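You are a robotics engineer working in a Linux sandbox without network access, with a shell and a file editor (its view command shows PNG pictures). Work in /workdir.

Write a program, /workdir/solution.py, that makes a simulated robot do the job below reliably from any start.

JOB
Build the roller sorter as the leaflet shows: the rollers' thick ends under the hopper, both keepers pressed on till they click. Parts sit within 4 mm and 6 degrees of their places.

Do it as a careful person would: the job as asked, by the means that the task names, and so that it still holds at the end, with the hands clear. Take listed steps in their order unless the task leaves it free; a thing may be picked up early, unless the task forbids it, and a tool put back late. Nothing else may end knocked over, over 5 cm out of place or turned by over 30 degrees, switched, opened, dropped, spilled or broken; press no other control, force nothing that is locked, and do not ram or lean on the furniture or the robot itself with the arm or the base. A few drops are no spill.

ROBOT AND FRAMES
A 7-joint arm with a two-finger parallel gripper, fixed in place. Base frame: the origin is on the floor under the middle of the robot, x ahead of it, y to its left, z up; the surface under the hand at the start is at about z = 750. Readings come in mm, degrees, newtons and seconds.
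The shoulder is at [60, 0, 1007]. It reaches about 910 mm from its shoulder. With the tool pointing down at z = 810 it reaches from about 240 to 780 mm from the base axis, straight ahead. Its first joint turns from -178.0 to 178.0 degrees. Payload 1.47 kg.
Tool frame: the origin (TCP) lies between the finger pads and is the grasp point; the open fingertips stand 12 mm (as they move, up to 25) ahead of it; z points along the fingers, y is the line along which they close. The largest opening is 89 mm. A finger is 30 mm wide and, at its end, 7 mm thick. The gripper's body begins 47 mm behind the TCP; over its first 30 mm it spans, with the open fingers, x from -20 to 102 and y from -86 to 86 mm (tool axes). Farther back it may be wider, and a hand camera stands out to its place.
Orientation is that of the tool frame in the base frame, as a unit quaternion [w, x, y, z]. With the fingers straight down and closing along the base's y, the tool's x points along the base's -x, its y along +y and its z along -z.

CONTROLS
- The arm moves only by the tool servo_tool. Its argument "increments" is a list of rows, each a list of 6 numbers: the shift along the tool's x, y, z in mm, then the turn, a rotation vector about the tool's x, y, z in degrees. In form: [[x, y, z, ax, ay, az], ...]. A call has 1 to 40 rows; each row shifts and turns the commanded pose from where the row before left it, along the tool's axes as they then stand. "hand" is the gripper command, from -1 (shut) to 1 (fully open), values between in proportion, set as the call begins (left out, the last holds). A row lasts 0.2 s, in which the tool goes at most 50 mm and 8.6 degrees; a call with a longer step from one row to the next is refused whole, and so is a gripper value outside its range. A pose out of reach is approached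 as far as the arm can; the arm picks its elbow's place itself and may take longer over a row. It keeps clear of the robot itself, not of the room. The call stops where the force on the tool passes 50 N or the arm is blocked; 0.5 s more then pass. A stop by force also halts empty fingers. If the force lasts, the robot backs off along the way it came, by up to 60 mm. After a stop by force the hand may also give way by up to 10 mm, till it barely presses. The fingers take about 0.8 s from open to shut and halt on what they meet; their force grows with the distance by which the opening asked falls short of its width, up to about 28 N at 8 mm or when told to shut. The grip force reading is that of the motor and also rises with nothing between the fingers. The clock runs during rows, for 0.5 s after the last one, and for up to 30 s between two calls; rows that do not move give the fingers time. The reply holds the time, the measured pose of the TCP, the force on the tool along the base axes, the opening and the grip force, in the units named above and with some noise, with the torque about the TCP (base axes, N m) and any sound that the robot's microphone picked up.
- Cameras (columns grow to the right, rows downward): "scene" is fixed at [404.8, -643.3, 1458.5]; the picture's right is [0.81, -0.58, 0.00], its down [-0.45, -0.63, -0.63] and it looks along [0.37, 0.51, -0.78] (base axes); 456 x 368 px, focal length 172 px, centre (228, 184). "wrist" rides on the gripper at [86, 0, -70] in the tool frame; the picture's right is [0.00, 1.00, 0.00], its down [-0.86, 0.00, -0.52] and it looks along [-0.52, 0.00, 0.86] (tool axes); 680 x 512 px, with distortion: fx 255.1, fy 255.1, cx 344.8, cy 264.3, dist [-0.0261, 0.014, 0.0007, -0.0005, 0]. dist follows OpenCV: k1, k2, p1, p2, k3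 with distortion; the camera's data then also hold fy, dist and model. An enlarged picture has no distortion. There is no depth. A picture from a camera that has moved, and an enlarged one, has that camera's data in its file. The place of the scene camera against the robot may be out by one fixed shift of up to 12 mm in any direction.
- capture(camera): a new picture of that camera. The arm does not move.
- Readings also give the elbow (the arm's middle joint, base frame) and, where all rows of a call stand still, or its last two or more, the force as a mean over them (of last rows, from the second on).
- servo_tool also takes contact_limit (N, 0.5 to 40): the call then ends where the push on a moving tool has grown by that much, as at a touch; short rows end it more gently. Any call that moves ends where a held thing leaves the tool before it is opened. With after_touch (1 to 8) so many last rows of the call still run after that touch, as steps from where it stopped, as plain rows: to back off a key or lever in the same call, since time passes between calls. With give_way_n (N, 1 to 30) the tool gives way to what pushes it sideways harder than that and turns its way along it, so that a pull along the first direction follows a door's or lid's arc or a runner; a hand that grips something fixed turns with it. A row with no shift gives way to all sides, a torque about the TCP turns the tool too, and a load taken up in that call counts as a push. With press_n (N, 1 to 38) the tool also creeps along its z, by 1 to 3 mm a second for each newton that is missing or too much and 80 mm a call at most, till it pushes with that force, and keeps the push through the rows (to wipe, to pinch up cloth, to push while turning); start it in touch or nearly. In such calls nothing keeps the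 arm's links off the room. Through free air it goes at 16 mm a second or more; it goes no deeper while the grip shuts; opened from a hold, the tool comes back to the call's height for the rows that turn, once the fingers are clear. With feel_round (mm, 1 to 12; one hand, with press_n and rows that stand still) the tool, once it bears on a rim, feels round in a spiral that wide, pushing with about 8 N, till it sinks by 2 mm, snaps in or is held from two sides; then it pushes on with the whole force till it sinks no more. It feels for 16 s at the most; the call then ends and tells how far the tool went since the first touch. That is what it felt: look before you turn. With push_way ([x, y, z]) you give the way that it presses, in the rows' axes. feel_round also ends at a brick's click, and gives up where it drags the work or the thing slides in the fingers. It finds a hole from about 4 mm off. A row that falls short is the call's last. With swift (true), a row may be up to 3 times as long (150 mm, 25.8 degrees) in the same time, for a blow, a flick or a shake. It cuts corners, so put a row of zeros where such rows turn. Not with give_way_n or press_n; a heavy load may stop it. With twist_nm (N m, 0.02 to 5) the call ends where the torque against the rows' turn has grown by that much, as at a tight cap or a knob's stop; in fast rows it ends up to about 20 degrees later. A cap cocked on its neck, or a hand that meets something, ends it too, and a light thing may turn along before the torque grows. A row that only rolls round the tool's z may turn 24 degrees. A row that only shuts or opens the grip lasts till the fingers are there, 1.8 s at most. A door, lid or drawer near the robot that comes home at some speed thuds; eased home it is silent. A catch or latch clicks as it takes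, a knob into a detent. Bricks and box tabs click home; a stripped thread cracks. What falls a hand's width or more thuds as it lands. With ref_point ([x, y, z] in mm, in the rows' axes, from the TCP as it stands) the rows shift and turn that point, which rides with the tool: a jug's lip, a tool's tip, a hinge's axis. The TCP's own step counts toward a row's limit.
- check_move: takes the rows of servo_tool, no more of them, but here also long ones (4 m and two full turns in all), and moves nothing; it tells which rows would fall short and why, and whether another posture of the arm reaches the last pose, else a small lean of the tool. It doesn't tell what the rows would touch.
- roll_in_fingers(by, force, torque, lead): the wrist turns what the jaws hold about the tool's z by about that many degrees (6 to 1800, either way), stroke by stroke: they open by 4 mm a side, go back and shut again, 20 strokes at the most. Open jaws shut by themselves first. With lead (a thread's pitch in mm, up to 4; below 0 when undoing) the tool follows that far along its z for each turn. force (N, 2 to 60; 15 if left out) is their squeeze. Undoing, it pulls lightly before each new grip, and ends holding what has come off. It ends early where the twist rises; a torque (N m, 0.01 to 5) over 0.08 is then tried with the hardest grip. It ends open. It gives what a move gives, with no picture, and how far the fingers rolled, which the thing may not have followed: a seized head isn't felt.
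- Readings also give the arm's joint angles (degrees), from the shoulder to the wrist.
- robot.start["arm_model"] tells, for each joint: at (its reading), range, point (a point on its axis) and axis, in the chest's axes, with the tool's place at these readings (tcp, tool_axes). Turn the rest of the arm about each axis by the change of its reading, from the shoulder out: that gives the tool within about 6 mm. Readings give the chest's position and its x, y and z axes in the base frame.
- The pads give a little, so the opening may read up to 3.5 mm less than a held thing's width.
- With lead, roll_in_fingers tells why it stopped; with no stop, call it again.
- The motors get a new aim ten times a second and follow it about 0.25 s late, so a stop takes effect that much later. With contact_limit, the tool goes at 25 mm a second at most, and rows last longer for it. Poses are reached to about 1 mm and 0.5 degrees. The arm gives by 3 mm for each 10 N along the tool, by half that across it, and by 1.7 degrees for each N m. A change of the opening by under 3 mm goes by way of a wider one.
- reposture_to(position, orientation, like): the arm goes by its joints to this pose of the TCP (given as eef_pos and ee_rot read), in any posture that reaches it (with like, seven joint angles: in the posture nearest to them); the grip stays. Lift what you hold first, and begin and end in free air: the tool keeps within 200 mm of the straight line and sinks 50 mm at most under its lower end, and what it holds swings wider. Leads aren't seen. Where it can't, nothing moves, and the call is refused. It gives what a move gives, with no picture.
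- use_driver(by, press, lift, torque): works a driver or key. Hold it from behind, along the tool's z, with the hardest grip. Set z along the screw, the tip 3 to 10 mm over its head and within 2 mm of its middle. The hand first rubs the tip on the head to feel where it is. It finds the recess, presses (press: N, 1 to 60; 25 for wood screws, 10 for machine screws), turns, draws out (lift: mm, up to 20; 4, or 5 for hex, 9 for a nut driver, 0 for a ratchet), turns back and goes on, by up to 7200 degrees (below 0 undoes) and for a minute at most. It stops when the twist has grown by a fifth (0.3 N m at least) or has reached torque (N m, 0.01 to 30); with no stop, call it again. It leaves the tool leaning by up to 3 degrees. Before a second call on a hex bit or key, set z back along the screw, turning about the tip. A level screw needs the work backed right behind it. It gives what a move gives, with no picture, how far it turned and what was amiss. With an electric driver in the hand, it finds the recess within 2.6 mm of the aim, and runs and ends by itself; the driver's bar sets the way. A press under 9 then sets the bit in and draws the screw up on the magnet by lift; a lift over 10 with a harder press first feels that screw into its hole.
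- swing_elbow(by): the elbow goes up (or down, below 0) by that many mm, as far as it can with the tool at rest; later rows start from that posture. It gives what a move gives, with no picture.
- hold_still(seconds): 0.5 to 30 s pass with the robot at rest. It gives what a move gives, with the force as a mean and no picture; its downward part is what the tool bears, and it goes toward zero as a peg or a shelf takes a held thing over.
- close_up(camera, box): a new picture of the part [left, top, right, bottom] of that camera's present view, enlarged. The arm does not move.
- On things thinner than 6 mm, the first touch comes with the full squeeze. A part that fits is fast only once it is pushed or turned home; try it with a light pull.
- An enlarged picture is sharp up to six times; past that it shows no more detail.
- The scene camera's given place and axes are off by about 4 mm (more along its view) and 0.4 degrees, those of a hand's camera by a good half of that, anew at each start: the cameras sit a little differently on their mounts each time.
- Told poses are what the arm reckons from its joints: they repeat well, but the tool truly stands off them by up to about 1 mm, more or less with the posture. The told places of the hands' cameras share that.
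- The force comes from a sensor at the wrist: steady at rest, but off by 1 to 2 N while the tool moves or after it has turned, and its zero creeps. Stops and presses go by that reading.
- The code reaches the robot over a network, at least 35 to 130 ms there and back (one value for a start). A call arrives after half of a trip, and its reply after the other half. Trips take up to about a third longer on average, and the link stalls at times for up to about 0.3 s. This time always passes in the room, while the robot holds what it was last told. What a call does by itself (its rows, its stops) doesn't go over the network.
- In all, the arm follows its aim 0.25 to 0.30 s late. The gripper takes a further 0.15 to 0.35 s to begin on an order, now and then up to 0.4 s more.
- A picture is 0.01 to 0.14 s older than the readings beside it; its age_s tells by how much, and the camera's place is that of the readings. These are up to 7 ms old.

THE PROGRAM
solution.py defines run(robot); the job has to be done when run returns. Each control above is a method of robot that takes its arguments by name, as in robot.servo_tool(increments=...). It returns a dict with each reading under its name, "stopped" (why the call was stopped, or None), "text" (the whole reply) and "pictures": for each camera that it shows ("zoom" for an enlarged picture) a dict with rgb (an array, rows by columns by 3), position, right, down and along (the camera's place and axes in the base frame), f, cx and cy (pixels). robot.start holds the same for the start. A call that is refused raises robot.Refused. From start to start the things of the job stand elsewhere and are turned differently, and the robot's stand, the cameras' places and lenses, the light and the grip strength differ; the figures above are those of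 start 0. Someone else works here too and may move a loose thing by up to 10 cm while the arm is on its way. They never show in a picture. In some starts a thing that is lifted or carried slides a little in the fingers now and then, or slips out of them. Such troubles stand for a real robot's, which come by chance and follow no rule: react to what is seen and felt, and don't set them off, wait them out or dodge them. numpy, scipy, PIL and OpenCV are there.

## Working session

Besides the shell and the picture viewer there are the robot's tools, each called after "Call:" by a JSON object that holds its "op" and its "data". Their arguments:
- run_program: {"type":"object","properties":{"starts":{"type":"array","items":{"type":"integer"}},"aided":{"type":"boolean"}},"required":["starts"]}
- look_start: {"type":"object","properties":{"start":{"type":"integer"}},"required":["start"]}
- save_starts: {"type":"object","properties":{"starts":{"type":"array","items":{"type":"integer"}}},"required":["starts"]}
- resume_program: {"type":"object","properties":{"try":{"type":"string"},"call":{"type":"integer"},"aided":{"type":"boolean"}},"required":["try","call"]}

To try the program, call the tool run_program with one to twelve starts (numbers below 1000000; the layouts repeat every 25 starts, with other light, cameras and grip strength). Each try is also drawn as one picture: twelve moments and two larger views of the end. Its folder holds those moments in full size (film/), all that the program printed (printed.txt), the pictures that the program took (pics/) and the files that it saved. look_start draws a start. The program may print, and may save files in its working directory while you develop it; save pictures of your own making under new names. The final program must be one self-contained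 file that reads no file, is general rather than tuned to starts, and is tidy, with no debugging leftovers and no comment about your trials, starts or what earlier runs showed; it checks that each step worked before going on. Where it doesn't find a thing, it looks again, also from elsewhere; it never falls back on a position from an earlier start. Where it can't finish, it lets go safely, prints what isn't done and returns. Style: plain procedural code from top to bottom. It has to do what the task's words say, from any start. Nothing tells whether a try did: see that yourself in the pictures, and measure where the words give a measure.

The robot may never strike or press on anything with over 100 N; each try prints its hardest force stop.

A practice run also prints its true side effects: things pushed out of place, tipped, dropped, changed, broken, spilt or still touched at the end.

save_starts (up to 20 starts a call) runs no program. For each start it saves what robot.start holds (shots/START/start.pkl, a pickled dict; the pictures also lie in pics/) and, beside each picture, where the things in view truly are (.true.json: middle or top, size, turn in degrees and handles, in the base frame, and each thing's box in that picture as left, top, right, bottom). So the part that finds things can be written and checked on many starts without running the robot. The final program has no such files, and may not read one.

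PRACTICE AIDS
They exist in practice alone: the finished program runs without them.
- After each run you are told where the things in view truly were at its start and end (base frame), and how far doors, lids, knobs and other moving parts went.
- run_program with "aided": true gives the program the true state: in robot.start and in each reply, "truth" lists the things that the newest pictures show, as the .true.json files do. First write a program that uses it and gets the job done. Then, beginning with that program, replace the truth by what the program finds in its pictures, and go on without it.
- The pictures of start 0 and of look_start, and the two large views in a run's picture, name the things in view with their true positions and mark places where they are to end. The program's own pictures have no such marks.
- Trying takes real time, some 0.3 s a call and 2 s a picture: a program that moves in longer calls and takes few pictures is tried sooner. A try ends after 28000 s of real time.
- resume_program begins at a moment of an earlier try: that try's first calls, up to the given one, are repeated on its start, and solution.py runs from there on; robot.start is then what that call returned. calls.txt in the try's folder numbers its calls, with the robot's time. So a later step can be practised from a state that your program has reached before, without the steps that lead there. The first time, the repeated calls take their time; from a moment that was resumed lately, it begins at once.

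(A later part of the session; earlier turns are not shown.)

```bash
cd /workdir; cat dev/p6_job.py
```

```text
# ---------------------------------------------------------------- looking round

def look_down_at(point, height, turn, lean=0.0):
    """Brings the camera over a point, turned by so much from the arm's own plane. Tells whether it got there."""
    reach = norm((point - STATE["arm"]["points"][0])[:2])
    for tilt in (lean, lean + 15, lean + 30):
        tool = overlook(bearing_of(point), reach, height, tilt) @ pose(turn=turn * Z)
        eye, sight = carry(tool, [86, 0, -70]), tool[:3, :3] @ [-0.35, 0, 0.94]
        if travel(moved(tool, (point - eye - sight * (point[2] - eye[2]) / sight[2]) * [1, 1, 0])):
            return True
    return False


def survey():
    """Looks over the whole bench, and notes the parts and whatever else stands about."""
    views = []
    for bearing, reach, lean in OUTLOOKS:
        if travel(overlook(bearing, reach, 310, lean)):
            views.append(take())
            discover(views[-1], False)
    map_clutter(views)


def seek(kind, *near):
    """Looks for a thing of this kind that is missing: round these points first, then all over the bench.

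    If it isn't on the bare bench, it is sought again as lying askew on other things, the sorter first.
    """
    known, bench = len(of_kind(kind)), [overlook(bearing, reach, 0, 0)[:3, 3] for reach in (380, 620)
                                        for bearing in np.sign(reach - 500) * span(50, 25)]
    sorter = [middle_of(bed) for bed in of_kind("bed")]
    rounds = [(near, 200, (0, 100), False), (bench, 240, (0,), False), (sorter + list(near), 230, (0, 100, -100), True),
              (bench, 240, (70,), True)]
    for points, height, turns, askew in rounds:
        for turn, point in itertools.product(turns, points):
            if len(of_kind(kind)) == known and look_down_at(np.r_[point[:2], STATE["bench"]], height, turn):
                note("seek", kind, point)
                view = take()
                forget_gone(view)
                discover(view, bool(sorter))
                if askew and sorter:
                    discover_askew(view, kind)
    return len(of_kind(kind)) > known


def sight_bed():
    """Measures the bed from several sides; gives each camera's told pose and the bed's pose before it."""
    bed, sightings, slack = of_kind("bed")[0], [], (10, 10, 5, 1, 1, 5)
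    for height, turn, lean in [(210, 110, 0), (230, 0, 35), (210, 0, 0), (210, -110, 0)]:
        if look_down_at(carry(bed["pose"], 17 * Z), height, turn, lean):
            view = take_close(corners_of(bed))
            seen, _ = search(view, "bed", [bed["pose"]], [12, 12, 0, 0, 0, 3], others(bed), slack)
            match = match_of(view, seen, others(bed), slack, 1.0)
            note("sighting", match, seen, view)
            if match > SURE:
                sightings.append((view["told"], inverse(view["camera"]) @ seen["pose"]))
    return sightings


def levelled(thing):
    """The resting pose that is nearest to the thing's pose."""
    frame = thing["pose"]
    rest = min(on_both_sides(resting_poses(thing["kind"], True)),
               key=lambda rest: abs(rest[2, 3] - frame[2, 3]) + 100 * norm(rest[2, :3] - frame[2, :3]))
    x, y, _ = (frame[:3, :3] @ rest[:3, :3].T)[:, 0]
    return moved(rest, frame[:3, 3] * [1, 1, 0], np.degrees(np.arctan2(y, x)) * Z)


def settle_camera():
    """Calibrates the camera on the bed, and measures the things found so far anew. Tells whether that worked."""
    for _ in range(4):
        if not of_kind("bed") and not seek("bed"):
            return False
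        sightings = sight_bed()
        if len(sightings) >= 3 and calibrate(sightings):
            break
        forget(of_kind("bed")[0])
    else:
        return False
    for thing in others(*of_kind("bed")):
        view = thing["view"]
        view["camera"] = view["told"] @ STATE["mount"]
        again, match = search(view, thing["kind"], [levelled(thing)], [8, 8, 0, 0, 0, 4], others(thing), ON_BENCH)
        if match > SURE:
            thing["pose"] = again["pose"]
    return True


# ---------------------------------------------------------------- picking up and putting down

def locate(thing):
    """Measures a loose thing from where the hand is. Tells whether it is still about there."""
    kind, blockers, view = thing["kind"], others(thing), take_close(around(thing, 15))
    results = [search(view, kind, [levelled(thing)], [7, 7, 0, 0, 0, 8], blockers, ON_BENCH)]
    if results[0][1] < 0.8:
        rivals = search_at(view, kind, project(view, middle_of(thing)), 8, resting_poses(kind, True), blockers)
        rivals.append(search(view, kind, [thing["pose"]], [7, 7, 7, 10, 10, 10], blockers, ASKEW, pose(middle_of(thing))))
        results += [(rival, match - 0.1) for rival, match in rivals]
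    found, match = best_of(view, results, blockers)
    if match > SURE - 0.15:
        found, match = or_askew(view, found, match, blockers)
    note("locate", match, found, view)
    if match > SURE:
        thing["pose"] = found["pose"]
    return match > SURE


def lost(thing, toward=None):
    """Forgets where a thing was, checks the sorter, and looks for the thing there or on the way toward a point."""
    note("LOST", thing)
    look_at_sorter(0)
    forget(thing)
    way = np.zeros(3) if toward is None else toward - middle_of(thing)
    count = int(norm(way[:2]) / 250) + 1
    seek(thing["kind"], *[middle_of(thing) + way * (k + 0.5) / count for k in range(count)])


def pick_up(thing, grip):
    """Comes down on the thing from above and grips it. Tells whether it was lifted."""
    tool = thing["pose"] @ grip["tool"]
    set_gap(opening(grip["width"], True))
    move(raised(tool, STATE["aim"][2, 3] - tool[2, 3]))
    touch(tool, 8.0, 4.0)
    note("down", tool[:3, 3] - STATE["tool"][:3, 3], STATE["force"])
    if is_at(tool):
        set_gap(grip["width"] - 14)
        note("shut", STATE["gap"], grip["width"], STATE["force"])
        if abs(STATE["gap"] + 0.5 - grip["width"]) < 3.5:
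            off = inverse(STATE["tool"]) @ tool
            in_hand = pose(off[:3, 3] * [1, 0, 1], turn_between(np.eye(4), off) * Y) @ inverse(grip["tool"])
            STATE.update({"held": thing, "grip": grip, "in hand": in_hand})
            move(raised(STATE["aim"], 30), 8.0, hand=-1.0)
            note("lifted", STATE["gap"], STATE["force"])
            return True
        set_gap(opening(max(grip["width"], STATE["gap"]), True))
    note("MISSED", thing)
    move(raised(STATE["aim"], PICK_HOVER))
    return False


def draw_clear(thing):
    """Draws a part for which no square grip serves a little way over the bench, pinched as it lies.

    It goes toward a free spot in easy reach. Tells whether it was drawn.
    """
    middle, pinches = middle_of(thing), []
    stop, spots = station(thing["kind"], thing["pose"], others(thing), True, PICK_HOVER), free_spots(thing, middle)
    for turn, lean, width in grid(range(0, 360, 15), (0, 15, 30, 45), (30, 50, 77)):
        tips = pose([5, 0, 4 + 15 * np.sin(np.radians(lean))], -lean * Y) @ pose(turn=180 * X)
        tool = pose([*middle[:2], STATE["bench"]], turn * Z) @ tips @ pose(-fingertip(20) * Z)
        pinches.append({"tool": inverse(thing["pose"]) @ tool, "width": width, "cost": lean / 30 - width / 50})
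    pinch = min(pinches, key=lambda pinch: pinch["cost"] + rate(stop, pinch))
    tool, gap = thing["pose"] @ pinch["tool"], opening(pinch["width"], True)
    if not spots or not np.isfinite(rate(stop, pinch)) or corners_of(thing)[:, 2].min() > STATE["bench"] + 4:
        return False
    if not (travel(raised(tool, PICK_HOVER), tool) and locate(thing) and norm(middle_of(thing) - middle) < 8):
        return False
    set_gap(gap)
    if not touch(moved(tool, (middle_of(thing) - middle) * [1, 1, 0]), 8.0, 4.0):
        set_gap(0)
        way, start = (spots[0] - middle) * [1, 1, 0], STATE["tool"]
        note("DRAWN", STATE["gap"], lean_of(tool), thing)
        touch(moved(STATE["aim"], way * 45 / max(norm(way), 45)), 8.0, 4.0)
        thing["pose"] = moved(thing["pose"], (STATE["tool"] - start)[:3, 3] * [1, 1, 0])
        set_gap(gap)
    move(raised(STATE["aim"], PICK_HOVER))
    return locate(thing)


def fetch(kind, seats, banned):
    """Picks up a loose part of this kind; gives the pose it is to go to and whether that is a seat, or None."""
    loose = [thing for thing in of_kind(kind) if "seat" not in thing]
    for thing in sorted(loose, key=lambda thing: norm(middle_of(thing) - (bed_pose() @ seats[0])[:3, 3])):
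        planned = plan(thing, seats, banned)
        if planned is None:
            note("NO PLAN", thing)
            continue
        grip, goal, is_seat = planned
        tool = thing["pose"] @ grip["tool"]
        note("plan", kind, grip["width"], lean_of(tool), lean_of(goal @ grip["tool"]), is_seat, tool[:3, 3])
        if not travel(raised(tool, PICK_HOVER), tool):
            banned.add(id(grip))
            lost(thing)
        elif not locate(thing):
            banned.clear()
            lost(thing)
        elif (norm(turn_between(tool, thing["pose"] @ grip["tool"])) < 30
              and np.isfinite(rate(station(kind, thing["pose"], others(thing), True, PICK_HOVER), grip))):
            STATE["origin"] = thing["pose"]
            if pick_up(thing, grip):
                return goal, is_seat
            banned.add(id(grip))
        return None
    banned.clear()
    if kind in missing():
        seek(kind)
    elif not draw_clear(loose[0]):
        lost(loose[0])
    return None


def held_pose():
    return STATE["tool"] @ STATE["in hand"]


def rate_held(stop):
    """What it costs to bring the held part to a station, as it now sits in the fingers."""
    return rate(dict(stop, own=np.zeros((0, 3)), rated={}), dict(STATE["grip"], tool=inverse(STATE["in hand"])))


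def has_slid():
    change = STATE["in hand"] @ STATE["grip"]["tool"]
    return norm(change[:3, 3]) > 3 or norm(turn_between(np.eye(4), change)) > 4


def measure(view, kind, expected, tight, spreads, axes):
    """Measures a thing that is expected at a pose; gives it and its match.

    It is taken to be there, within the tight slack, unless a search over the spreads finds a clearly better match.
    """
    blockers = [thing for thing in others(STATE["held"]) if thing["kind"] != kind or norm(thing["pose"][:3, 3] - expected[:3, 3]) > 15]
    best = new_thing(kind, expected)
    match = match_of(view, best, blockers, tight, 1.2, axes)
    for spread, enough in zip(spreads, (0.92, 0.75)):
        if match < enough:
            slack = np.maximum(tight, np.divide(spreads[0], 4))
            found, _ = search(view, kind, [expected], spread, blockers, slack, axes)
            again = match_of(view, found, blockers, slack, 1.2, axes)
            if again - spill_of(view, found) > match - spill_of(view, best) + 0.1:
                best, match = found, again
    return best, match


def see_held(view):
    """Measures how the part sits in the fingers, where it may have slid. Tells whether it was seen."""
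    thing = STATE["held"]
    seen, match = measure(view, thing["kind"], held_pose(), (0.15, 0.4, 0.15, 0.1, 0.15, 0.1),
                          [(5, 1, 5, 0, 8, 0), (15, 1, 15, 0, 25, 0)], STATE["tool"])
    change = inverse(STATE["tool"]) @ seen["pose"] @ inverse(STATE["in hand"])  # dev
    note("held" if norm(change[:3, 3]) + norm(turn_between(np.eye(4), change)) < 2 else "SLID", match, change[:3, 3], turn_between(np.eye(4), change), seen, view)
    if match > SURE:
        STATE["in hand"] = inverse(STATE["tool"]) @ seen["pose"]
    thing["pose"] = held_pose()
    return match > SURE


def carry_over(goal, height):
    """Carries the held part to this height over a pose. Tells whether it got there with it."""
    tool = goal @ inverse(STATE["in hand"])
    return still_held() and travel(raised(tool, height), tool) and still_held()


def bring(goal):
    """Moves the hand so that the held part comes to this pose. Tells whether nothing was in its way."""
    return not touch(goal @ inverse(STATE["in hand"]), 8.0, 5.0)


def lower(goal, limit):
    """Lowers the held part toward this pose till it is pushed back with this force."""
    touch(raised(goal, -3 - 0.6 * limit) @ inverse(STATE["in hand"]), limit)
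    note("lowered", held_pose()[2, 3] - goal[2, 3], STATE["force"], STATE["catches"])


def let_go():
    """Opens the fingers a little and rises clear of what they held."""
    STATE["held"]["pose"] = held_pose()
    set_gap(opening(max(STATE["grip"]["width"], STATE["gap"]), False))
    STATE["held"] = None
    move(raised(STATE["aim"], 50), 10.0)


def set_down(goal):
    """Stands the held part on the bench at this pose; if something is in the way there, it keeps it."""
    thing = STATE["held"]
    if carry_over(goal, 50):
        see_held(take_close(around(new_thing(thing["kind"], held_pose()), 20)))
        if bring(raised(goal, 8)):
            lower(goal, 5.0)
        if still_held() and held_pose()[2, 3] < goal[2, 3] + 6:
            let_go()
            thing["pose"] = goal
        elif still_held():
            note("OCCUPIED", held_pose()[2, 3] - goal[2, 3])
            move(raised(STATE["aim"], 50), 10.0)
    if STATE["held"] and still_held():
        STATE["bare"] = STATE["bare"][np.linalg.norm(STATE["bare"] - goal[:3, 3], axis=1) > 80]


def free_hand():
    """Sets a part that is still in the fingers down on the bench, or looks for one that has slipped out."""
    thing, origin = STATE["held"], STATE["origin"]
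    if not still_held():
        set_gap(0)
        STATE["grip"] = dict(STATE["grip"], width=max(STATE["gap"], 8))
    if still_held():
        note("ASIDE", thing)
        look_at_sorter(0)
        stops = [stop for spot in free_spots(thing, STATE["tool"][:3, 3])
                 for stop in stops_at(thing, spot, held_pose()[2, 2] < 0.8)]
        costs = [rate_held(stop) + lean_of(stop["pose"] @ inverse(STATE["in hand"])) / 20 for stop in stops]
        for goal in [stops[index]["pose"] for index in np.argsort(costs)[:3] if np.isfinite(costs[index])] + [origin]:
            if STATE["held"]:
                set_down(goal)
    if STATE["held"]:
        note("SLIPPED", STATE["gap"], STATE["tool"][:3, 3])
        if still_held():
            touch(raised(STATE["aim"], STATE["bench"] + 20 - STATE["aim"][2, 3]), 5.0, 4.0)
        let_go()
        thing["pose"] = origin
        lost(thing, STATE["tool"][:3, 3])


# ---------------------------------------------------------------- setting in

def see_sorter(view, frame):
    """Fits the bed, with what is built on it, starting from this pose; gives the match."""
    group = built()
    for thing in group:
        thing["pose"] = frame @ thing.get("seat", np.eye(4))
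    if STATE["held"]:
        STATE["held"]["pose"] = held_pose()
    match = fit(view, group, others(*group), (5, 5, 1, 0.1, 0.1, 2), 4.0)
    note("sorter", match, group, view)
    return match


def find_sorter():
    """Measures the sorter from here, or else finds it anew from higher up. Tells whether it was seen."""
    before = bed_pose()
    if see_sorter(take(), before) > SURE:
        return True
    for turn in (0, 90, -90):
        if look_down_at(before[:3, 3], 260, turn):
            view, blockers = take(), others(*built())
            if see_sorter(view, before) > SURE + 0.1:
                return True
            for shift in sorted(grid(span(100, 50), span(100, 50), [0]), key=norm):
                found, _ = search(view, "bed", [moved(before, shift)], [30, 30, 0, 0, 0, 40], blockers, ON_BENCH)
                if norm(turn_between(before, found["pose"])) < 90 and see_sorter(view, found["pose"]) > SURE + 0.1:
                    return True
    for thing in built():
        thing["pose"] = before @ thing.get("seat", np.eye(4))
    return False


def look_at_sorter(turn):
    """Goes over the sorter and measures it. Tells whether it was seen."""
    return look_down_at(bed_pose()[:3, 3], 290, turn) and find_sorter()


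def come_over(seat):
    """Brings the held part close over its seat, looking from high up and from there whether the sorter has moved."""
    for _ in range(4):
        if not (carry_over(bed_pose() @ seat, high_over(seat)) and find_sorter()):
            return False
        goal = bed_pose() @ seat
        if (is_at(raised(goal, high_over(seat)) @ inverse(STATE["in hand"]), 10)
                and bring(raised(goal, seat_depth(STATE["held"]) + 25)) and see_sorter(take(), bed_pose()) > SURE):
            return True
    return False


def sight(seat):
    """Measures the held part and its seat in one picture; gives the pose in which it would be seated, or None.

    A seat that the hand hides is taken to be where it was last seen.
    """
    thing, group = STATE["held"], built()
    thing["pose"] = held_pose()
    view = take_close(np.vstack([around(thing, 15), around(new_thing(thing["kind"], bed_pose() @ seat), 25)]))
    if thing["kind"] in ("bearing", "keeper"):
        group = [one for one in group[1:] if one["kind"] in ("frame", "bearing") and one["seat"][0, 3] == seat[0, 3]]
    seen = see_held(view)
    in_sight = len(seen_edges(view, group, others(*group))[0]) > 30
    match = fit(view, group, others(*group), (2, 2, 0.5, 0.15, 0.15, 1), 1.5) if in_sight else 1.0
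    note("seat", match, group, view)
    goal = group[0]["pose"] @ inverse(group[0].get("seat", np.eye(4))) @ seat
    note("off", (middle_of(thing) - carry(goal, thing["shape"]["middle"])) @ goal[:3, :3], turn_between(goal, thing["pose"]))
    return goal if seen and match > 0.4 and still_held() else None


def sits_at(thing, goal):
    return (norm(middle_of(thing) - carry(goal, thing["shape"]["middle"])) < 2.5
            and norm(turn_between(goal, thing["pose"])) < 3.5)


def feel_in():
    """Feels round on the rim on which the held part bears, till it sinks in."""
    follow([STATE["aim"]] * 3, press_n=11, feel_round=3, push_way=(-STATE["aim"][2, :3]).tolist())
    STATE["aim"] = STATE["tool"]
    touch(raised(STATE["aim"], -5), 2.0)


def set_in(seat):
    """Aligns the held part over its seat by sight and lowers it in by feel. Tells whether it went home.

    Where it lands on a rim it feels round, unless that would rock a frame; else it is lifted and tried again,
    with allowance for how far the arm drifted on its way down.
    """
    thing, clicks = STATE["held"], STATE["catches"]
    above, drift, goal = seat_depth(thing) + 4, np.zeros(3), sight(seat)
    if goal is None or (has_slid() and not np.isfinite(rate_held(seat_station(thing, seat)))):
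        return False
    for nudge in NUDGES:
        bring(raised(goal, above))
        goal = sight(seat)
        if goal is None:
            break
        bring(raised(goal @ pose(nudge - drift), above))
        lower(goal @ pose(nudge - drift), 15.0)
        if thing["kind"] not in ("bearing", "roller") and 3 < held_pose()[2, 3] - goal[2, 3] < above - 2:
            feel_in()
            note("felt", held_pose()[2, 3] - goal[2, 3], STATE["force"])
        if STATE["catches"] > clicks:
            return True
        goal = sight(seat)
        if goal is not None and sits_at(thing, goal):
            return True
        note("STUCK", thing)
        move(raised(STATE["aim"], (bed_pose() @ seat)[2, 3] + above - held_pose()[2, 3]), 4.0)
        if goal is None:
            break
        drift = np.clip(drift + 0.6 * (carry(inverse(goal), thing["pose"][:3, 3]) * [1, 1, 0] - nudge), -2, 2)
    if still_held():
        move(raised(STATE["aim"], 20), 8.0)
    return False


def inspect(thing, seat):
    """Looks at a part that should be in its seat, and notes where it lies. Tells whether it was seen."""
    thing["pose"] = goal = bed_pose() @ seat
    view = take_close(around(thing, 25))
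    seen, match = measure(view, thing["kind"], goal, IN_SEAT,
                          [(4, 4, 4, 6, 6, 4), (10, 10, 10, 20, 20, 10)], pose(middle_of(thing)))
    note("after", match, (middle_of(seen) - carry(goal, thing["shape"]["middle"])) @ goal[:3, :3], turn_between(goal, seen["pose"]), seen, view)
    if match > SURE:
        thing["pose"] = seen["pose"]
    return match > SURE


def seat_part(seat):
    """Carries the held part to its seat, sets it in and checks it. Tells whether it sits there."""
    thing, clicks = STATE["held"], STATE["catches"]
    for _ in range(3):
        if not (come_over(seat) and set_in(seat)):
            return False
        let_go()
        seen = inspect(thing, seat) or (look_down_at(middle_of(thing), 230, 0) and inspect(thing, seat))
        if STATE["catches"] > clicks or (seen and sits_at(thing, bed_pose() @ seat)):
            thing.update(seat=seat, pose=bed_pose() @ seat)
            return thing["kind"] != "keeper" or clicks_home(thing)
        if not seen:
            lost(thing)
            return False
        note("NOT SEATED", thing)
        tool = thing["pose"] @ STATE["grip"]["tool"]
        if not travel(raised(tool, 50), tool) or not pick_up(thing, STATE["grip"]):
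            return False
    return False


def press_home(keeper, force):
    """Presses on a keeper's middle with the shut fingertips."""
    stop = station("keeper", keeper["pose"], others(keeper), False, 45)
    pushes = [{"tool": pose(20 * Z, turn * Z) @ pose(turn=(180 + lean) * X) @ pose([0, -lean / 3, -fingertip(0)]),
               "width": 0, "cost": lean / 10} for turn in range(0, 360, 45) for lean in (0, 20)]
    push = min(pushes, key=lambda push: push["cost"] + rate(stop, push))
    tool = keeper["pose"] @ push["tool"]
    if np.isfinite(rate(stop, push)) and travel(raised(tool, 45), tool):
        set_gap(0)
        touch(tool, 8.0, 4.0)
        touch(raised(tool, -12 - 0.6 * force), force)
        note("PRESSED", STATE["tool"][2, 3] - tool[2, 3], STATE["force"], STATE["catches"])
        move(raised(tool, 45), 10.0)
        set_gap(FULL_GAP / 2)


def clicks_home(keeper):
    """Presses on a keeper that sits on its frame till it has been heard to click. Tells whether it has.

    Its two faces look alike, but it catches only one way up: one that stays silent is noted as upside down.
    """
    wanted = len([thing for thing in built() if thing["kind"] == "keeper"])
    for force in (12.0, 25.0):
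        if STATE["catches"] < wanted:
            press_home(keeper, force)
    if STATE["catches"] < wanted:
        note("FLIP", keeper)
        keeper["pose"] = bed_pose() @ keeper.pop("seat") @ pose(12 * Z, 180 * Y)
    return "seat" in keeper


def build_in(kind, place):
    """Fetches a part of this kind and seats it at this place on the bed. Tells whether it sits there."""
    seats, banned = [pose(place, turn * Z) for turn in ((0,) if kind in ("roller", "hopper") else (0, 180))], set()
    for _ in range(20):
        goal, is_seat = fetch(kind, seats, banned) or (None, False)
        if is_seat and seat_part(min(seats, key=lambda seat: norm(turn_between(bed_pose() @ seat, goal)))):
            return True
        if goal is not None and not is_seat:
            set_down(goal)
        if STATE["held"]:
            free_hand()
    return False


def misplaced():
    """Looks at the whole sorter from two sides, with the hand clear; gives the parts that show out of their seats."""
    doubted, confirmed = [], []
    for turn in (90, 0):
        if look_at_sorter(turn):
            view = take_close(corners_of(built()[0]))
            for thing in built()[1:]:
                if colour_cover(view, thing, others(thing))[1] > 0.5:
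                    seen, match = measure(view, thing["kind"], thing["pose"], IN_SEAT, [], None)
                    note("final", match, middle_of(seen) - middle_of(thing), seen, view)
                    (confirmed if match > SURE and sits_at(seen, thing["pose"]) else doubted).append(id(thing))
    return [thing["kind"] for thing in built() if id(thing) in doubted and id(thing) not in confirmed]


def run(robot):
    THINGS.clear()
    STATE.update(robot=robot, mount=np.eye(4), bench=BENCH_HEIGHT, held=None, catches=0, clutter=np.zeros((0, 3)))
    read(robot.start)
    learn_arm(robot.start)
    STATE["aim"] = STATE["tool"]
    learn_bench_hue(view_of(robot.start["pictures"]["wrist"]))
    survey()
    if settle_camera():
        finish(STEPS)
    else:
        print("Not done: the bed was not found, so nothing is built.")


def finish(steps):
    left = list(steps)
    while left and build_in(*left[0]):
        left.pop(0)
    undone = misplaced() + [kind for kind, _ in left]
    if STATE["catches"] < 2 and "keeper" not in undone:
        undone.append("keeper")
    print("Not done: " + ", ".join(undone) if undone else "The sorter is built.")


OUTLOOKS = [(0, 400, 10), (30, 420, 15), (33, 640, 31), (0, 620, 31), (-36, 640, 31), (-30, 420, 15)]
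IN_SEAT = (0.7, 0.7, 0.4, 0.3, 0.3, 0.5)
NUDGES = [(0, 0, 0), (0, 0, 0), (0, 0, 0), (0.8, 0, 0), (-0.8, 0, 0), (0, 1.5, 0), (0, -1.5, 0), (1.6, 0, 0), (-1.6, 0, 0)]
STEPS = ([(colour + " cup", (x, 0, 8)) for colour, x in [("red", -63), ("green", 0), ("yellow", 63)]]
         + [("frame", (x, 0, 8)) for x in (-112, 112)]
         + [("bearing", (x, y, 70)) for x in (-112, 112) for y in (20, -20)]
         + [("roller", (0, y, 83)) for y in (20, -20)]
         + [("keeper", (x, 0, 90)) for x in (-112, 112)] + [("hopper", (-68, 0, 103))])
```

```bash
cd /workdir; cat dev/p1_shapes.py dev/p2_arm.py
```

```text
"""Builds the roller sorter in the leaflet's order: cups, end frames, bearings, rollers, keepers, hopper.

Parts are found by colour and measured by fitting their edges in the wrist camera's pictures. Each
one is gripped, aligned over its seat by sight, set in by feel and then looked at again.
Lengths are in mm and angles in degrees; a pose is a 4 x 4 matrix.
"""
import itertools

import cv2
import numpy as np
from scipy.optimize import least_squares
from scipy.spatial import ConvexHull, cKDTree
from scipy.spatial.distance import cdist
from scipy.spatial.transform import Rotation

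X, Y, Z = np.eye(3)
STATE = {}      # the robot, its last readings, the camera's mount, the bench's height, what is held
THINGS = []     # what has been found: dicts with kind, pose and, once built in, seat


# ---------------------------------------------------------------- poses

def pose(place=(0, 0, 0), turn=(0, 0, 0)):
    """The pose at this place, turned by this rotation vector."""
    out = np.eye(4)
    out[:3, :3] = cv2.Rodrigues(np.radians(np.asarray(turn, float)))[0]
    out[:3, 3] = place
    return out


def pose_from_axes(place, axes):
    out = pose(place)
    left, _, right = np.linalg.svd(np.array(axes, float).T)
    out[:3, :3] = left @ right
    return out


def inverse(frame):
    return np.linalg.inv(frame)


def carry(frame, points):
    """Points given in the frame, in the frame's parent."""
    return np.asarray(points, float) @ frame[:3, :3].T + frame[:3, 3]


def moved(frame, shift=(0, 0, 0), turn=(0, 0, 0), about=None):
    """The frame turned about a point (its origin if left out) and shifted, in its parent's axes."""
    about = frame[:3, 3] if about is None else about
    return pose(about + np.asarray(shift, float), turn) @ pose(-about) @ frame


def raised(frame, by):
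    return moved(frame, by * Z)


def turn_between(start, end):
    return np.degrees(cv2.Rodrigues(end[:3, :3] @ start[:3, :3].T)[0][:, 0])


def between(start, end, share):
    return moved(start, share * (end[:3, 3] - start[:3, 3]), share * turn_between(start, end))


def norm(vector):
    return float(np.linalg.norm(vector))


def grid(*axes):
    return np.array(list(itertools.product(*axes)), float)


def span(half, step):
    return np.arange(-int(half / step), int(half / step) + 1) * float(step)


# ---------------------------------------------------------------- shapes

def ring(z, half_x, half_y, x=0.0, y=0.0, radius=0.0):
    """The corners of a level rectangle, rounded if it has a radius."""
    steps = np.radians(np.linspace(0, 90, 5)) if radius else [0.0]
    return np.array([[x + sx * (half_x - radius) + radius * np.cos(a + k * np.pi / 2),
                      y + sy * (half_y - radius) + radius * np.sin(a + k * np.pi / 2), z]
                     for k, (sx, sy) in enumerate([(1, 1), (-1, 1), (-1, -1), (1, -1)]) for a in steps])


def block(levels, x=0.0, y=0.0):
    """A convex solid through level rectangles, each given as (z, half x, half y)."""
    return np.vstack([ring(*level, x, y) for level in levels])


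def bar(outline, x_from, x_to):
    """A convex outline in y and z, drawn out along x."""
    return np.array([[x, y, z] for x in (x_from, x_to) for y, z in outline], float)


def drum(sections):
    """A round solid about the x axis, through sections given as (x, radius)."""
    angles = np.arange(24) * np.pi / 12
    return np.array([[x, r * np.cos(a), r * np.sin(a)] for x, r in sections for a in angles])


def depth_outside(planes, points):
    """How far each point lies outside a convex solid, at the least; below 0 inside."""
    return (planes[:, :3] @ points.T + planes[:, 3:]).max(axis=0)


def make_body(solids, pitch):
    """Convex solids with their face planes, and points about a pitch apart on their outer skin."""
    hulls = [ConvexHull(corners) for corners in solids]
    planes = [np.unique(hull.equations.round(5), axis=0) for hull in hulls]
    skin = [np.zeros((0, 6))]
    for corners, faces in zip(solids, planes):
        for face in faces:
            rim = corners[np.abs(corners @ face[:3] + face[3]) < 0.02]
            axes = np.linalg.svd(face[None, :3])[2][1:]
            flat = rim @ axes.T
            lines = [np.linspace(a, b, int((b - a) / pitch) + 2) for a, b in zip(flat.min(0), flat.max(0))]
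            points = np.vstack([rim, grid(*lines) @ axes - face[3] * face[:3]])
            points = points[depth_outside(faces, points) < 0.05]
            points = points[np.min([depth_outside(p, points + 0.3 * face[:3]) for p in planes], axis=0) > 0]
            skin.append(np.hstack([points, np.tile(face[:3], (len(points), 1))]))
    skin, corners = np.vstack(skin), np.vstack(solids)
    skin = skin[np.unique(np.rint(np.c_[skin[:, :3] / (0.8 * pitch), 0.7 * skin[:, 3:]]), axis=0, return_index=True)[1]]
    middle = (corners.min(axis=0) + corners.max(axis=0)) / 2
    return {"solids": solids, "hulls": hulls, "planes": planes, "skin": skin[:, :3], "normals": skin[:, 3:],
            "boxes": np.array([[solid.min(axis=0), solid.max(axis=0)] for solid in solids]),
            "corners": corners, "middle": middle, "radius": np.linalg.norm(corners - middle, axis=1).max()}


def make_shape(solids, loops=(), pitch=2.0, round_above=0.9):
    """A body with points along its edges and along loops (holes, labels) in its top faces.

    A loop is a ring and how far the faces that meet in it lean inward from level.
    Edges whose faces meet at a cosine over round_above are round: they show only as an outline.
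    """
    shape, lines = make_body(solids, 2 * pitch), []
    for corners, *leans in loops:
        for start, end in zip(np.roll(corners, 1, axis=0), corners):
            inward = np.cross(Z, end - start) / norm(end - start)
            lines.append((start, end, *(np.cos(lean) * Z + np.sin(lean) * inward for lean in np.radians(leans)), 1))
    for corners, hull in zip(solids, shape["hulls"]):
        for face, neighbours in enumerate(hull.neighbors):
            for k, other in enumerate(neighbours):
                one, two = hull.equations[face, :3], hull.equations[other, :3]
                if other > face and one @ two < 0.9999:
                    lines.append((*corners[np.delete(hull.simplices[face], k)], one, two, 0))
    rows = []
    for start, end, one, two, on_loop in lines:
        length = norm(end - start)
        count = max(1, round(length / pitch))
        rows += [np.r_[start + (end - start) * (i + 0.5) / count, (end - start) / length, one, two,
                       min(1.0, length / pitch), on_loop] for i in range(count)]
    points, along, one, two, share, on_loop = np.split(np.array(rows), [3, 6, 9, 12, 13], axis=1)
    filled = 0      # how many sixteenths of a small circle round the edge lie inside: 8 at a flush joint
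    for angle in (np.arange(16) + 0.5) * np.pi / 8:
        probe = points + 0.15 * (np.cos(angle) * one + np.sin(angle) * np.cross(along, one))
        filled = filled + (np.min([depth_outside(p, probe) for p in shape["planes"]], axis=0) < 0)
    cosine, on_loop = (one * two).sum(axis=1), on_loop[:, 0] > 0
    rounded = (cosine > round_above) & (cosine < 0.99999)
    keep = on_loop | (filled < 8) | (rounded & (filled == 8))
    shape.update(edges=points[keep], along=along[keep], one=one[keep], two=two[keep], on_loop=on_loop[keep],
                 rounded=rounded[keep], share=share[keep, 0], pitch=pitch)
    return shape


def mouth(z, half_x, half_y, bevel, x=0.0, y=0.0):
    """The two loops of a hole's bevelled mouth."""
    return [(ring(z, half_x + bevel, half_y + bevel, x, y), 0, 0), (ring(z - bevel, half_x, half_y, x, y), 45, 45)]


def bed_shape():
    solids = [block([(0, 145, 72), (17, 145, 72)]), block([(17, 11, 11), (103, 11, 11)], -68, 56),
              block([(103, 7, 7), (132, 7, 7), (134, 5, 5)], -68, 56)]
    loops = mouth(17, 10.5, 42.5, 1.5, -112) + mouth(17, 10.5, 42.5, 1.5, 112)
    for x in (-63, 0, 63):
        loops += mouth(17, 27.6, 26.6, 1.5, x) + [(ring(17.2, 23, 7, x, -50), 0, 0)]
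    return make_shape(solids, loops, pitch=4.0)


def cup_shape():
    def outline(z, inset):
        return ring(z, 27 - inset, 25.85 - inset, radius=max(4.2 - inset, 0.5))

    walls = [outline(*level) for level in [(0, 2.4), (0.7, 0.7), (2.4, 0), (40.5, 0), (41.55, 0.45), (42, 1.5)]]
    return make_shape([np.vstack(walls)], [(ring(41.6, 24, 23), 0, 0)], round_above=0.6)


def frame_shape():
    solids = [block([(0, 10, 42), (62, 10, 42)]), block([(82, 4, 5.5), (91.5, 4, 5.5), (93, 2.5, 4)]),
              bar([(-8.5, 62), (8.5, 62), (8.5, 80.5), (7, 82), (-7, 82), (-8.5, 80.5)], -10, 10)]
    solids += [bar([(s * 31.5, 62), (s * 42, 62), (s * 42, 82), (s * 33, 82), (s * 31.5, 80.5)], -10, 10)
               for s in (1, -1)]
    return make_shape(solids)


def bearing_shape():
    solids = []
    for x_from, x_to, half in [(-16, -10.6, 14), (-10.6, 10.6, 11), (10.6, 16, 14)]:
        solids.append(bar([(-half, 0), (half, 0), (half, 8), (-half, 8)], x_from, x_to))
        solids += [bar([(s * 5.4, 8), (s * half, 8), (s * half, 19.4), (s * 6.9, 19.4), (s * 5.4, 17.9)],
                       x_from, x_to) for s in (1, -1)]
    return make_shape(solids, pitch=1.2)


def roller_shape():
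    return make_shape([drum(sections) for sections in [
        [(-142, 13.5), (-140.5, 15), (-132.5, 15), (-131, 13.5)], [(-131, 5), (128, 5), (129, 4)],
        [(-95, 14.5), (-93, 16.5), (-32, 16.5)], [(-32, 14.5), (32, 14.5)], [(32, 12), (93, 12), (95, 10)]]],
        pitch=3.0)


def keeper_shape():
    return make_shape([block([(0, 10, 42), (11.3, 10, 42), (12, 9.3, 41.3)])], mouth(12, 4.3, 5.8, 1.1),
                      pitch=1.5)


def hopper_shape():
    return make_shape([block([(0, 14, 14), (30, 27, 27), (44, 27, 27)]), block([(22, 4, 11), (30, 4, 11)], 0, 32),
                       block([(0, 13, 13), (29.4, 13, 13), (30, 12.4, 12.4)], 0, 56)],
                      [(ring(44, 24, 24), 0, 0)] + mouth(30, 7.4, 7.4, 1.5, 0, 56))


def rest_shape():
    return make_shape([block([(0, 8, 52), (26, 8, 52)], x) for x in (-112, 112)] + [block([(0, 104, 8), (8, 104, 8)])],
                      pitch=3.0)


def fingertip(gap):
    """How far the fingertips stand ahead of the TCP: they swing forward as they shut."""
    return np.sqrt(55.0 ** 2 - (gap / 2 - 9) ** 2) - 30.0


def hand_body(gap, with_camera=True):
    """The gripper with its wrist in the tool frame, at this opening."""
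    key = (round(float(gap)), with_camera)
    if key not in HANDS:
        tip, pad = fingertip(key[0]), key[0] / 2
        solids = [block([(-47, 26, 50), (-100, 38, 60), (-150, 40, 50)], 6), block([(-150, 48, 48), (-300, 55, 55)])]
        for s in (1, -1):
            solids.append(block([(tip, 15, 3.5), (tip - 17, 15, 3.5)], 0, s * (pad + 3.5)))
            solids.append(block([(tip - 17, 15, 6), (tip - 36, 15, 6)], 0, s * (pad + 6)))
            solids.append(bar([(s * pad, tip - 36), (s * (pad + 16), tip - 36), (s * (pad + 42), tip - 66),
                               (s * 55, -100), (s * min(pad, 14), -60)], -19, 19))
        if with_camera:
            solids += [block([(-52, 19, 20), (-100, 19, 20)], 85),
                       bar([(-9, -72), (9, -72), (9, -130), (-9, -130)], 20, 80)]
        HANDS[key] = make_body(solids, 6.0)
    return HANDS[key]


HANDS = {}
CUP = cup_shape()
SHAPES = {"bed": bed_shape(), "red cup": CUP, "green cup": CUP, "yellow cup": CUP, "frame": frame_shape(),
          "bearing": bearing_shape(), "roller": roller_shape(), "keeper": keeper_shape(),
          "hopper": hopper_shape(), "rest": rest_shape()}


# ---------------------------------------------------------------- the arm

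def read(reply):
    """Takes in a reply's readings, and counts the catches that were heard to take and not to let go again."""
    w, x, y, z = reply["ee_rot"]
    tool = pose_from_axes(reply["eef_pos"], Rotation.from_quat([x, y, z, w]).as_matrix().T)
    STATE.update(tool=tool, gap=reply["grip_width"], joints=np.array(reply["joint angles"], float),
                 force=np.array(reply["contact_force"], float))
    heard = str(reply.get("heard"))
    STATE["catches"] += heard.count("snap") + heard.count("click") - heard.count("pop")
    if reply.get("heard"): note("HEARD", heard)  # dev
    return reply


def learn_arm(start):
    """Keeps the arm's model in the base frame, with each joint's motion as a twist matrix."""
    model, chest = start["arm_model"], pose_from_axes(start["chest position"], start["chest axes"])
    points, axes = carry(chest, model["point"]), np.array(model["axis"]) @ chest[:3, :3].T
    axes /= np.linalg.norm(axes, axis=1)[:, None]
    twists = np.zeros((7, 4, 4))
    twists[:, :3, :3], twists[:, :3, 3] = np.cross(np.eye(3), axes[:, None]), np.cross(points, axes)
    STATE["arm"] = {"at": np.array(model["at"]), "range": np.array(model["range"]), "points": points, "axes": axes,
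                    "twists": twists, "tool": chest @ pose_from_axes(model["tcp"], model["tool_axes"])}


def arm_at(joints):
    """The tool's pose at these joint angles, and a point and the direction of each joint's axis."""
    arm = STATE["arm"]
    change, twists = np.radians(joints - arm["at"])[:, None, None], arm["twists"]
    steps = np.eye(4) + np.sin(change) * twists + (1 - np.cos(change)) * twists @ twists
    frames = np.array(list(itertools.accumulate(steps, np.matmul)))
    points, axes = (np.einsum("nij,nj->ni", frames[:, :3, :3], arm[name]) for name in ("points", "axes"))
    return frames[-1] @ arm["tool"], points + frames[:, :3, 3], axes


def bearing_of(point):
    """The direction in which the point lies from the shoulder."""
    x, y, _ = point - STATE["arm"]["points"][0]
    return np.degrees(np.arctan2(y, x))


def side_of(tool):
    """The level direction across the plane in which the arm reaches for this pose."""
    x, y, _ = carry(tool, [0, 0, -WRIST_BACK]) - STATE["arm"]["points"][0]
    return np.array([-y, x, 0]) / np.hypot(x, y)


def solve_arm(tool, joints, elbow_out):
    """Joint angles near the given ones for this pose, with the elbow so far out to the side; or None."""
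    side, errors = side_of(tool), [np.inf] * 3
    while len(errors) < 25:
        now, points, axes = arm_at(joints)
        error = np.concatenate([tool[:3, 3] - now[:3, 3], 300 * np.radians(turn_between(now, tool)),
                                [0.2 * (elbow_out - side @ (points[3] - points[0]))]])
        if norm(error[:6]) < 0.2 and abs(error[6]) < 2:
            return joints
        errors.append(norm(error))
        if errors[-1] > 0.9 * errors[-4]:
            break
        tool_shift, elbow_shift = np.cross(axes, np.array([now[:3, 3], points[3]])[:, None] - points)
        slope = np.vstack([tool_shift.T, 300 * axes.T, 0.2 * elbow_shift @ side * (np.arange(7) < 3)])
        step = np.degrees(np.linalg.solve(slope.T @ slope + 40 * np.eye(7), slope.T @ error))
        joints = joints + step * min(1.0, 30 / np.abs(step).max())
    return None


def in_reach(tool):
    """Whether the wrist is neither too far from the shoulder nor too near it."""
    to_wrist = carry(tool, [0, 0, -WRIST_BACK]) - STATE["arm"]["points"][0]
    along = to_wrist @ tool[:3, 2]
    across = np.sqrt(max(to_wrist @ to_wrist - along ** 2, 0.0))
    return 170 < np.hypot(along, across - WRIST_ASIDE) < ARM_LENGTH


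def postures(tools):
    """One elbow-up posture for each of these nearby poses, all on one branch and clear of the joints' ends."""
    if not all(in_reach(tool) for tool in tools):
        return None
    low, high = STATE["arm"]["range"].T
    bearing = bearing_of(tools[0][:3, 3])
    roll = bearing - np.degrees(np.arctan2(-tools[0][0, 1], tools[0][1, 1])) - 180
    for elbow_out in (0, 45, -45, 90, -90, 140, -140):
        joints, found = np.array([bearing, 20, 0, 90, 0, 70, (roll + 180) % 360 - 180]), []
        for tool in tools:
            joints = solve_arm(tool, joints, elbow_out)
            if joints is None:
                return None
            if not found:
                joints[6] = (joints[6] + 180) % 360 - 180
            if np.any(joints < low + 8) or np.any(joints > high - 8) or not 12 < joints[5] < 135:
                break
            found.append(joints)
        if len(found) == len(tools):
            return found
    return None


def line_to(start, end, step):
    """Poses along the straight way from start (left out) to end."""
    count = int(np.ceil(max(1, norm(end[:3, 3] - start[:3, 3]) / step, norm(turn_between(start, end)) / 8)))
    return [between(start, end, k / count) for k in range(1, count + 1)]


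def follow(path, **options):
    """Servos through the poses. Gives the last reply; STATE["aim"] keeps the commanded pose."""
    for first in range(0, len(path), 40):
        rows, before = [], STATE["aim"]
        for tool in path[first:first + 40]:
            step = inverse(before) @ tool
            rows.append(np.r_[step[:3, 3], turn_between(np.eye(4), step)].round(3).tolist())
            before = tool
        reply = read(STATE["robot"].servo_tool(increments=rows, **options))
        if reply["stopped"] or not is_at(before, 4.0):
            STATE["aim"] = STATE["tool"]
            break
        STATE["aim"] = before if options else between(before, STATE["tool"], 0.4)
    return reply


def move(tool, step=30.0, **options):
    return follow(line_to(STATE["aim"], tool, step), **options)


def touch(tool, limit, step=1.2):
    """Goes slowly toward the pose till something pushes back with this force. Tells whether something did."""
    start = STATE["aim"]
    way = tool[:3, 3] - start[:3, 3]
    touched = bool(move(tool, step, contact_limit=limit)["stopped"])
    if touched:
        STATE["aim"] = between(start, tool, np.clip((STATE["tool"] - start)[:3, 3] @ way / (way @ way + 1e-6), 0, 1))
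    return touched


def is_at(tool, within=3.0):
    return norm(tool[:3, 3] - STATE["tool"][:3, 3]) < within and norm(turn_between(tool, STATE["tool"])) < 2


def set_gap(gap):
    """Opens the fingers to this gap, or shuts them with the full squeeze at 0."""
    return follow([STATE["aim"]] * 2, hand=float(np.clip(2 * gap / FULL_GAP - 1, -1, 1)))


def reposture(tool, joints, halvings=2):
    """Goes to the pose by the joints; where the robot finds no way there, in two halves."""
    x, y, z, w = Rotation.from_matrix(tool[:3, :3]).as_quat()
    try:
        read(STATE["robot"].reposture_to(position=tool[:3, 3].tolist(), orientation=[w, x, y, z],
                                         like=joints.tolist()))
        STATE["aim"] = tool if is_at(tool, 4.0) else STATE["tool"]
    except STATE["robot"].Refused:
        halfway = (STATE["joints"] + joints) / 2
        for leg in [(arm_at(halfway)[0], halfway), (tool, joints)] if halvings else []:
            reposture(*leg, halvings - 1)


FULL_GAP = 88.8
WRIST_BACK, WRIST_ASIDE, ARM_LENGTH = 247.0, 76.0, 640.0
```

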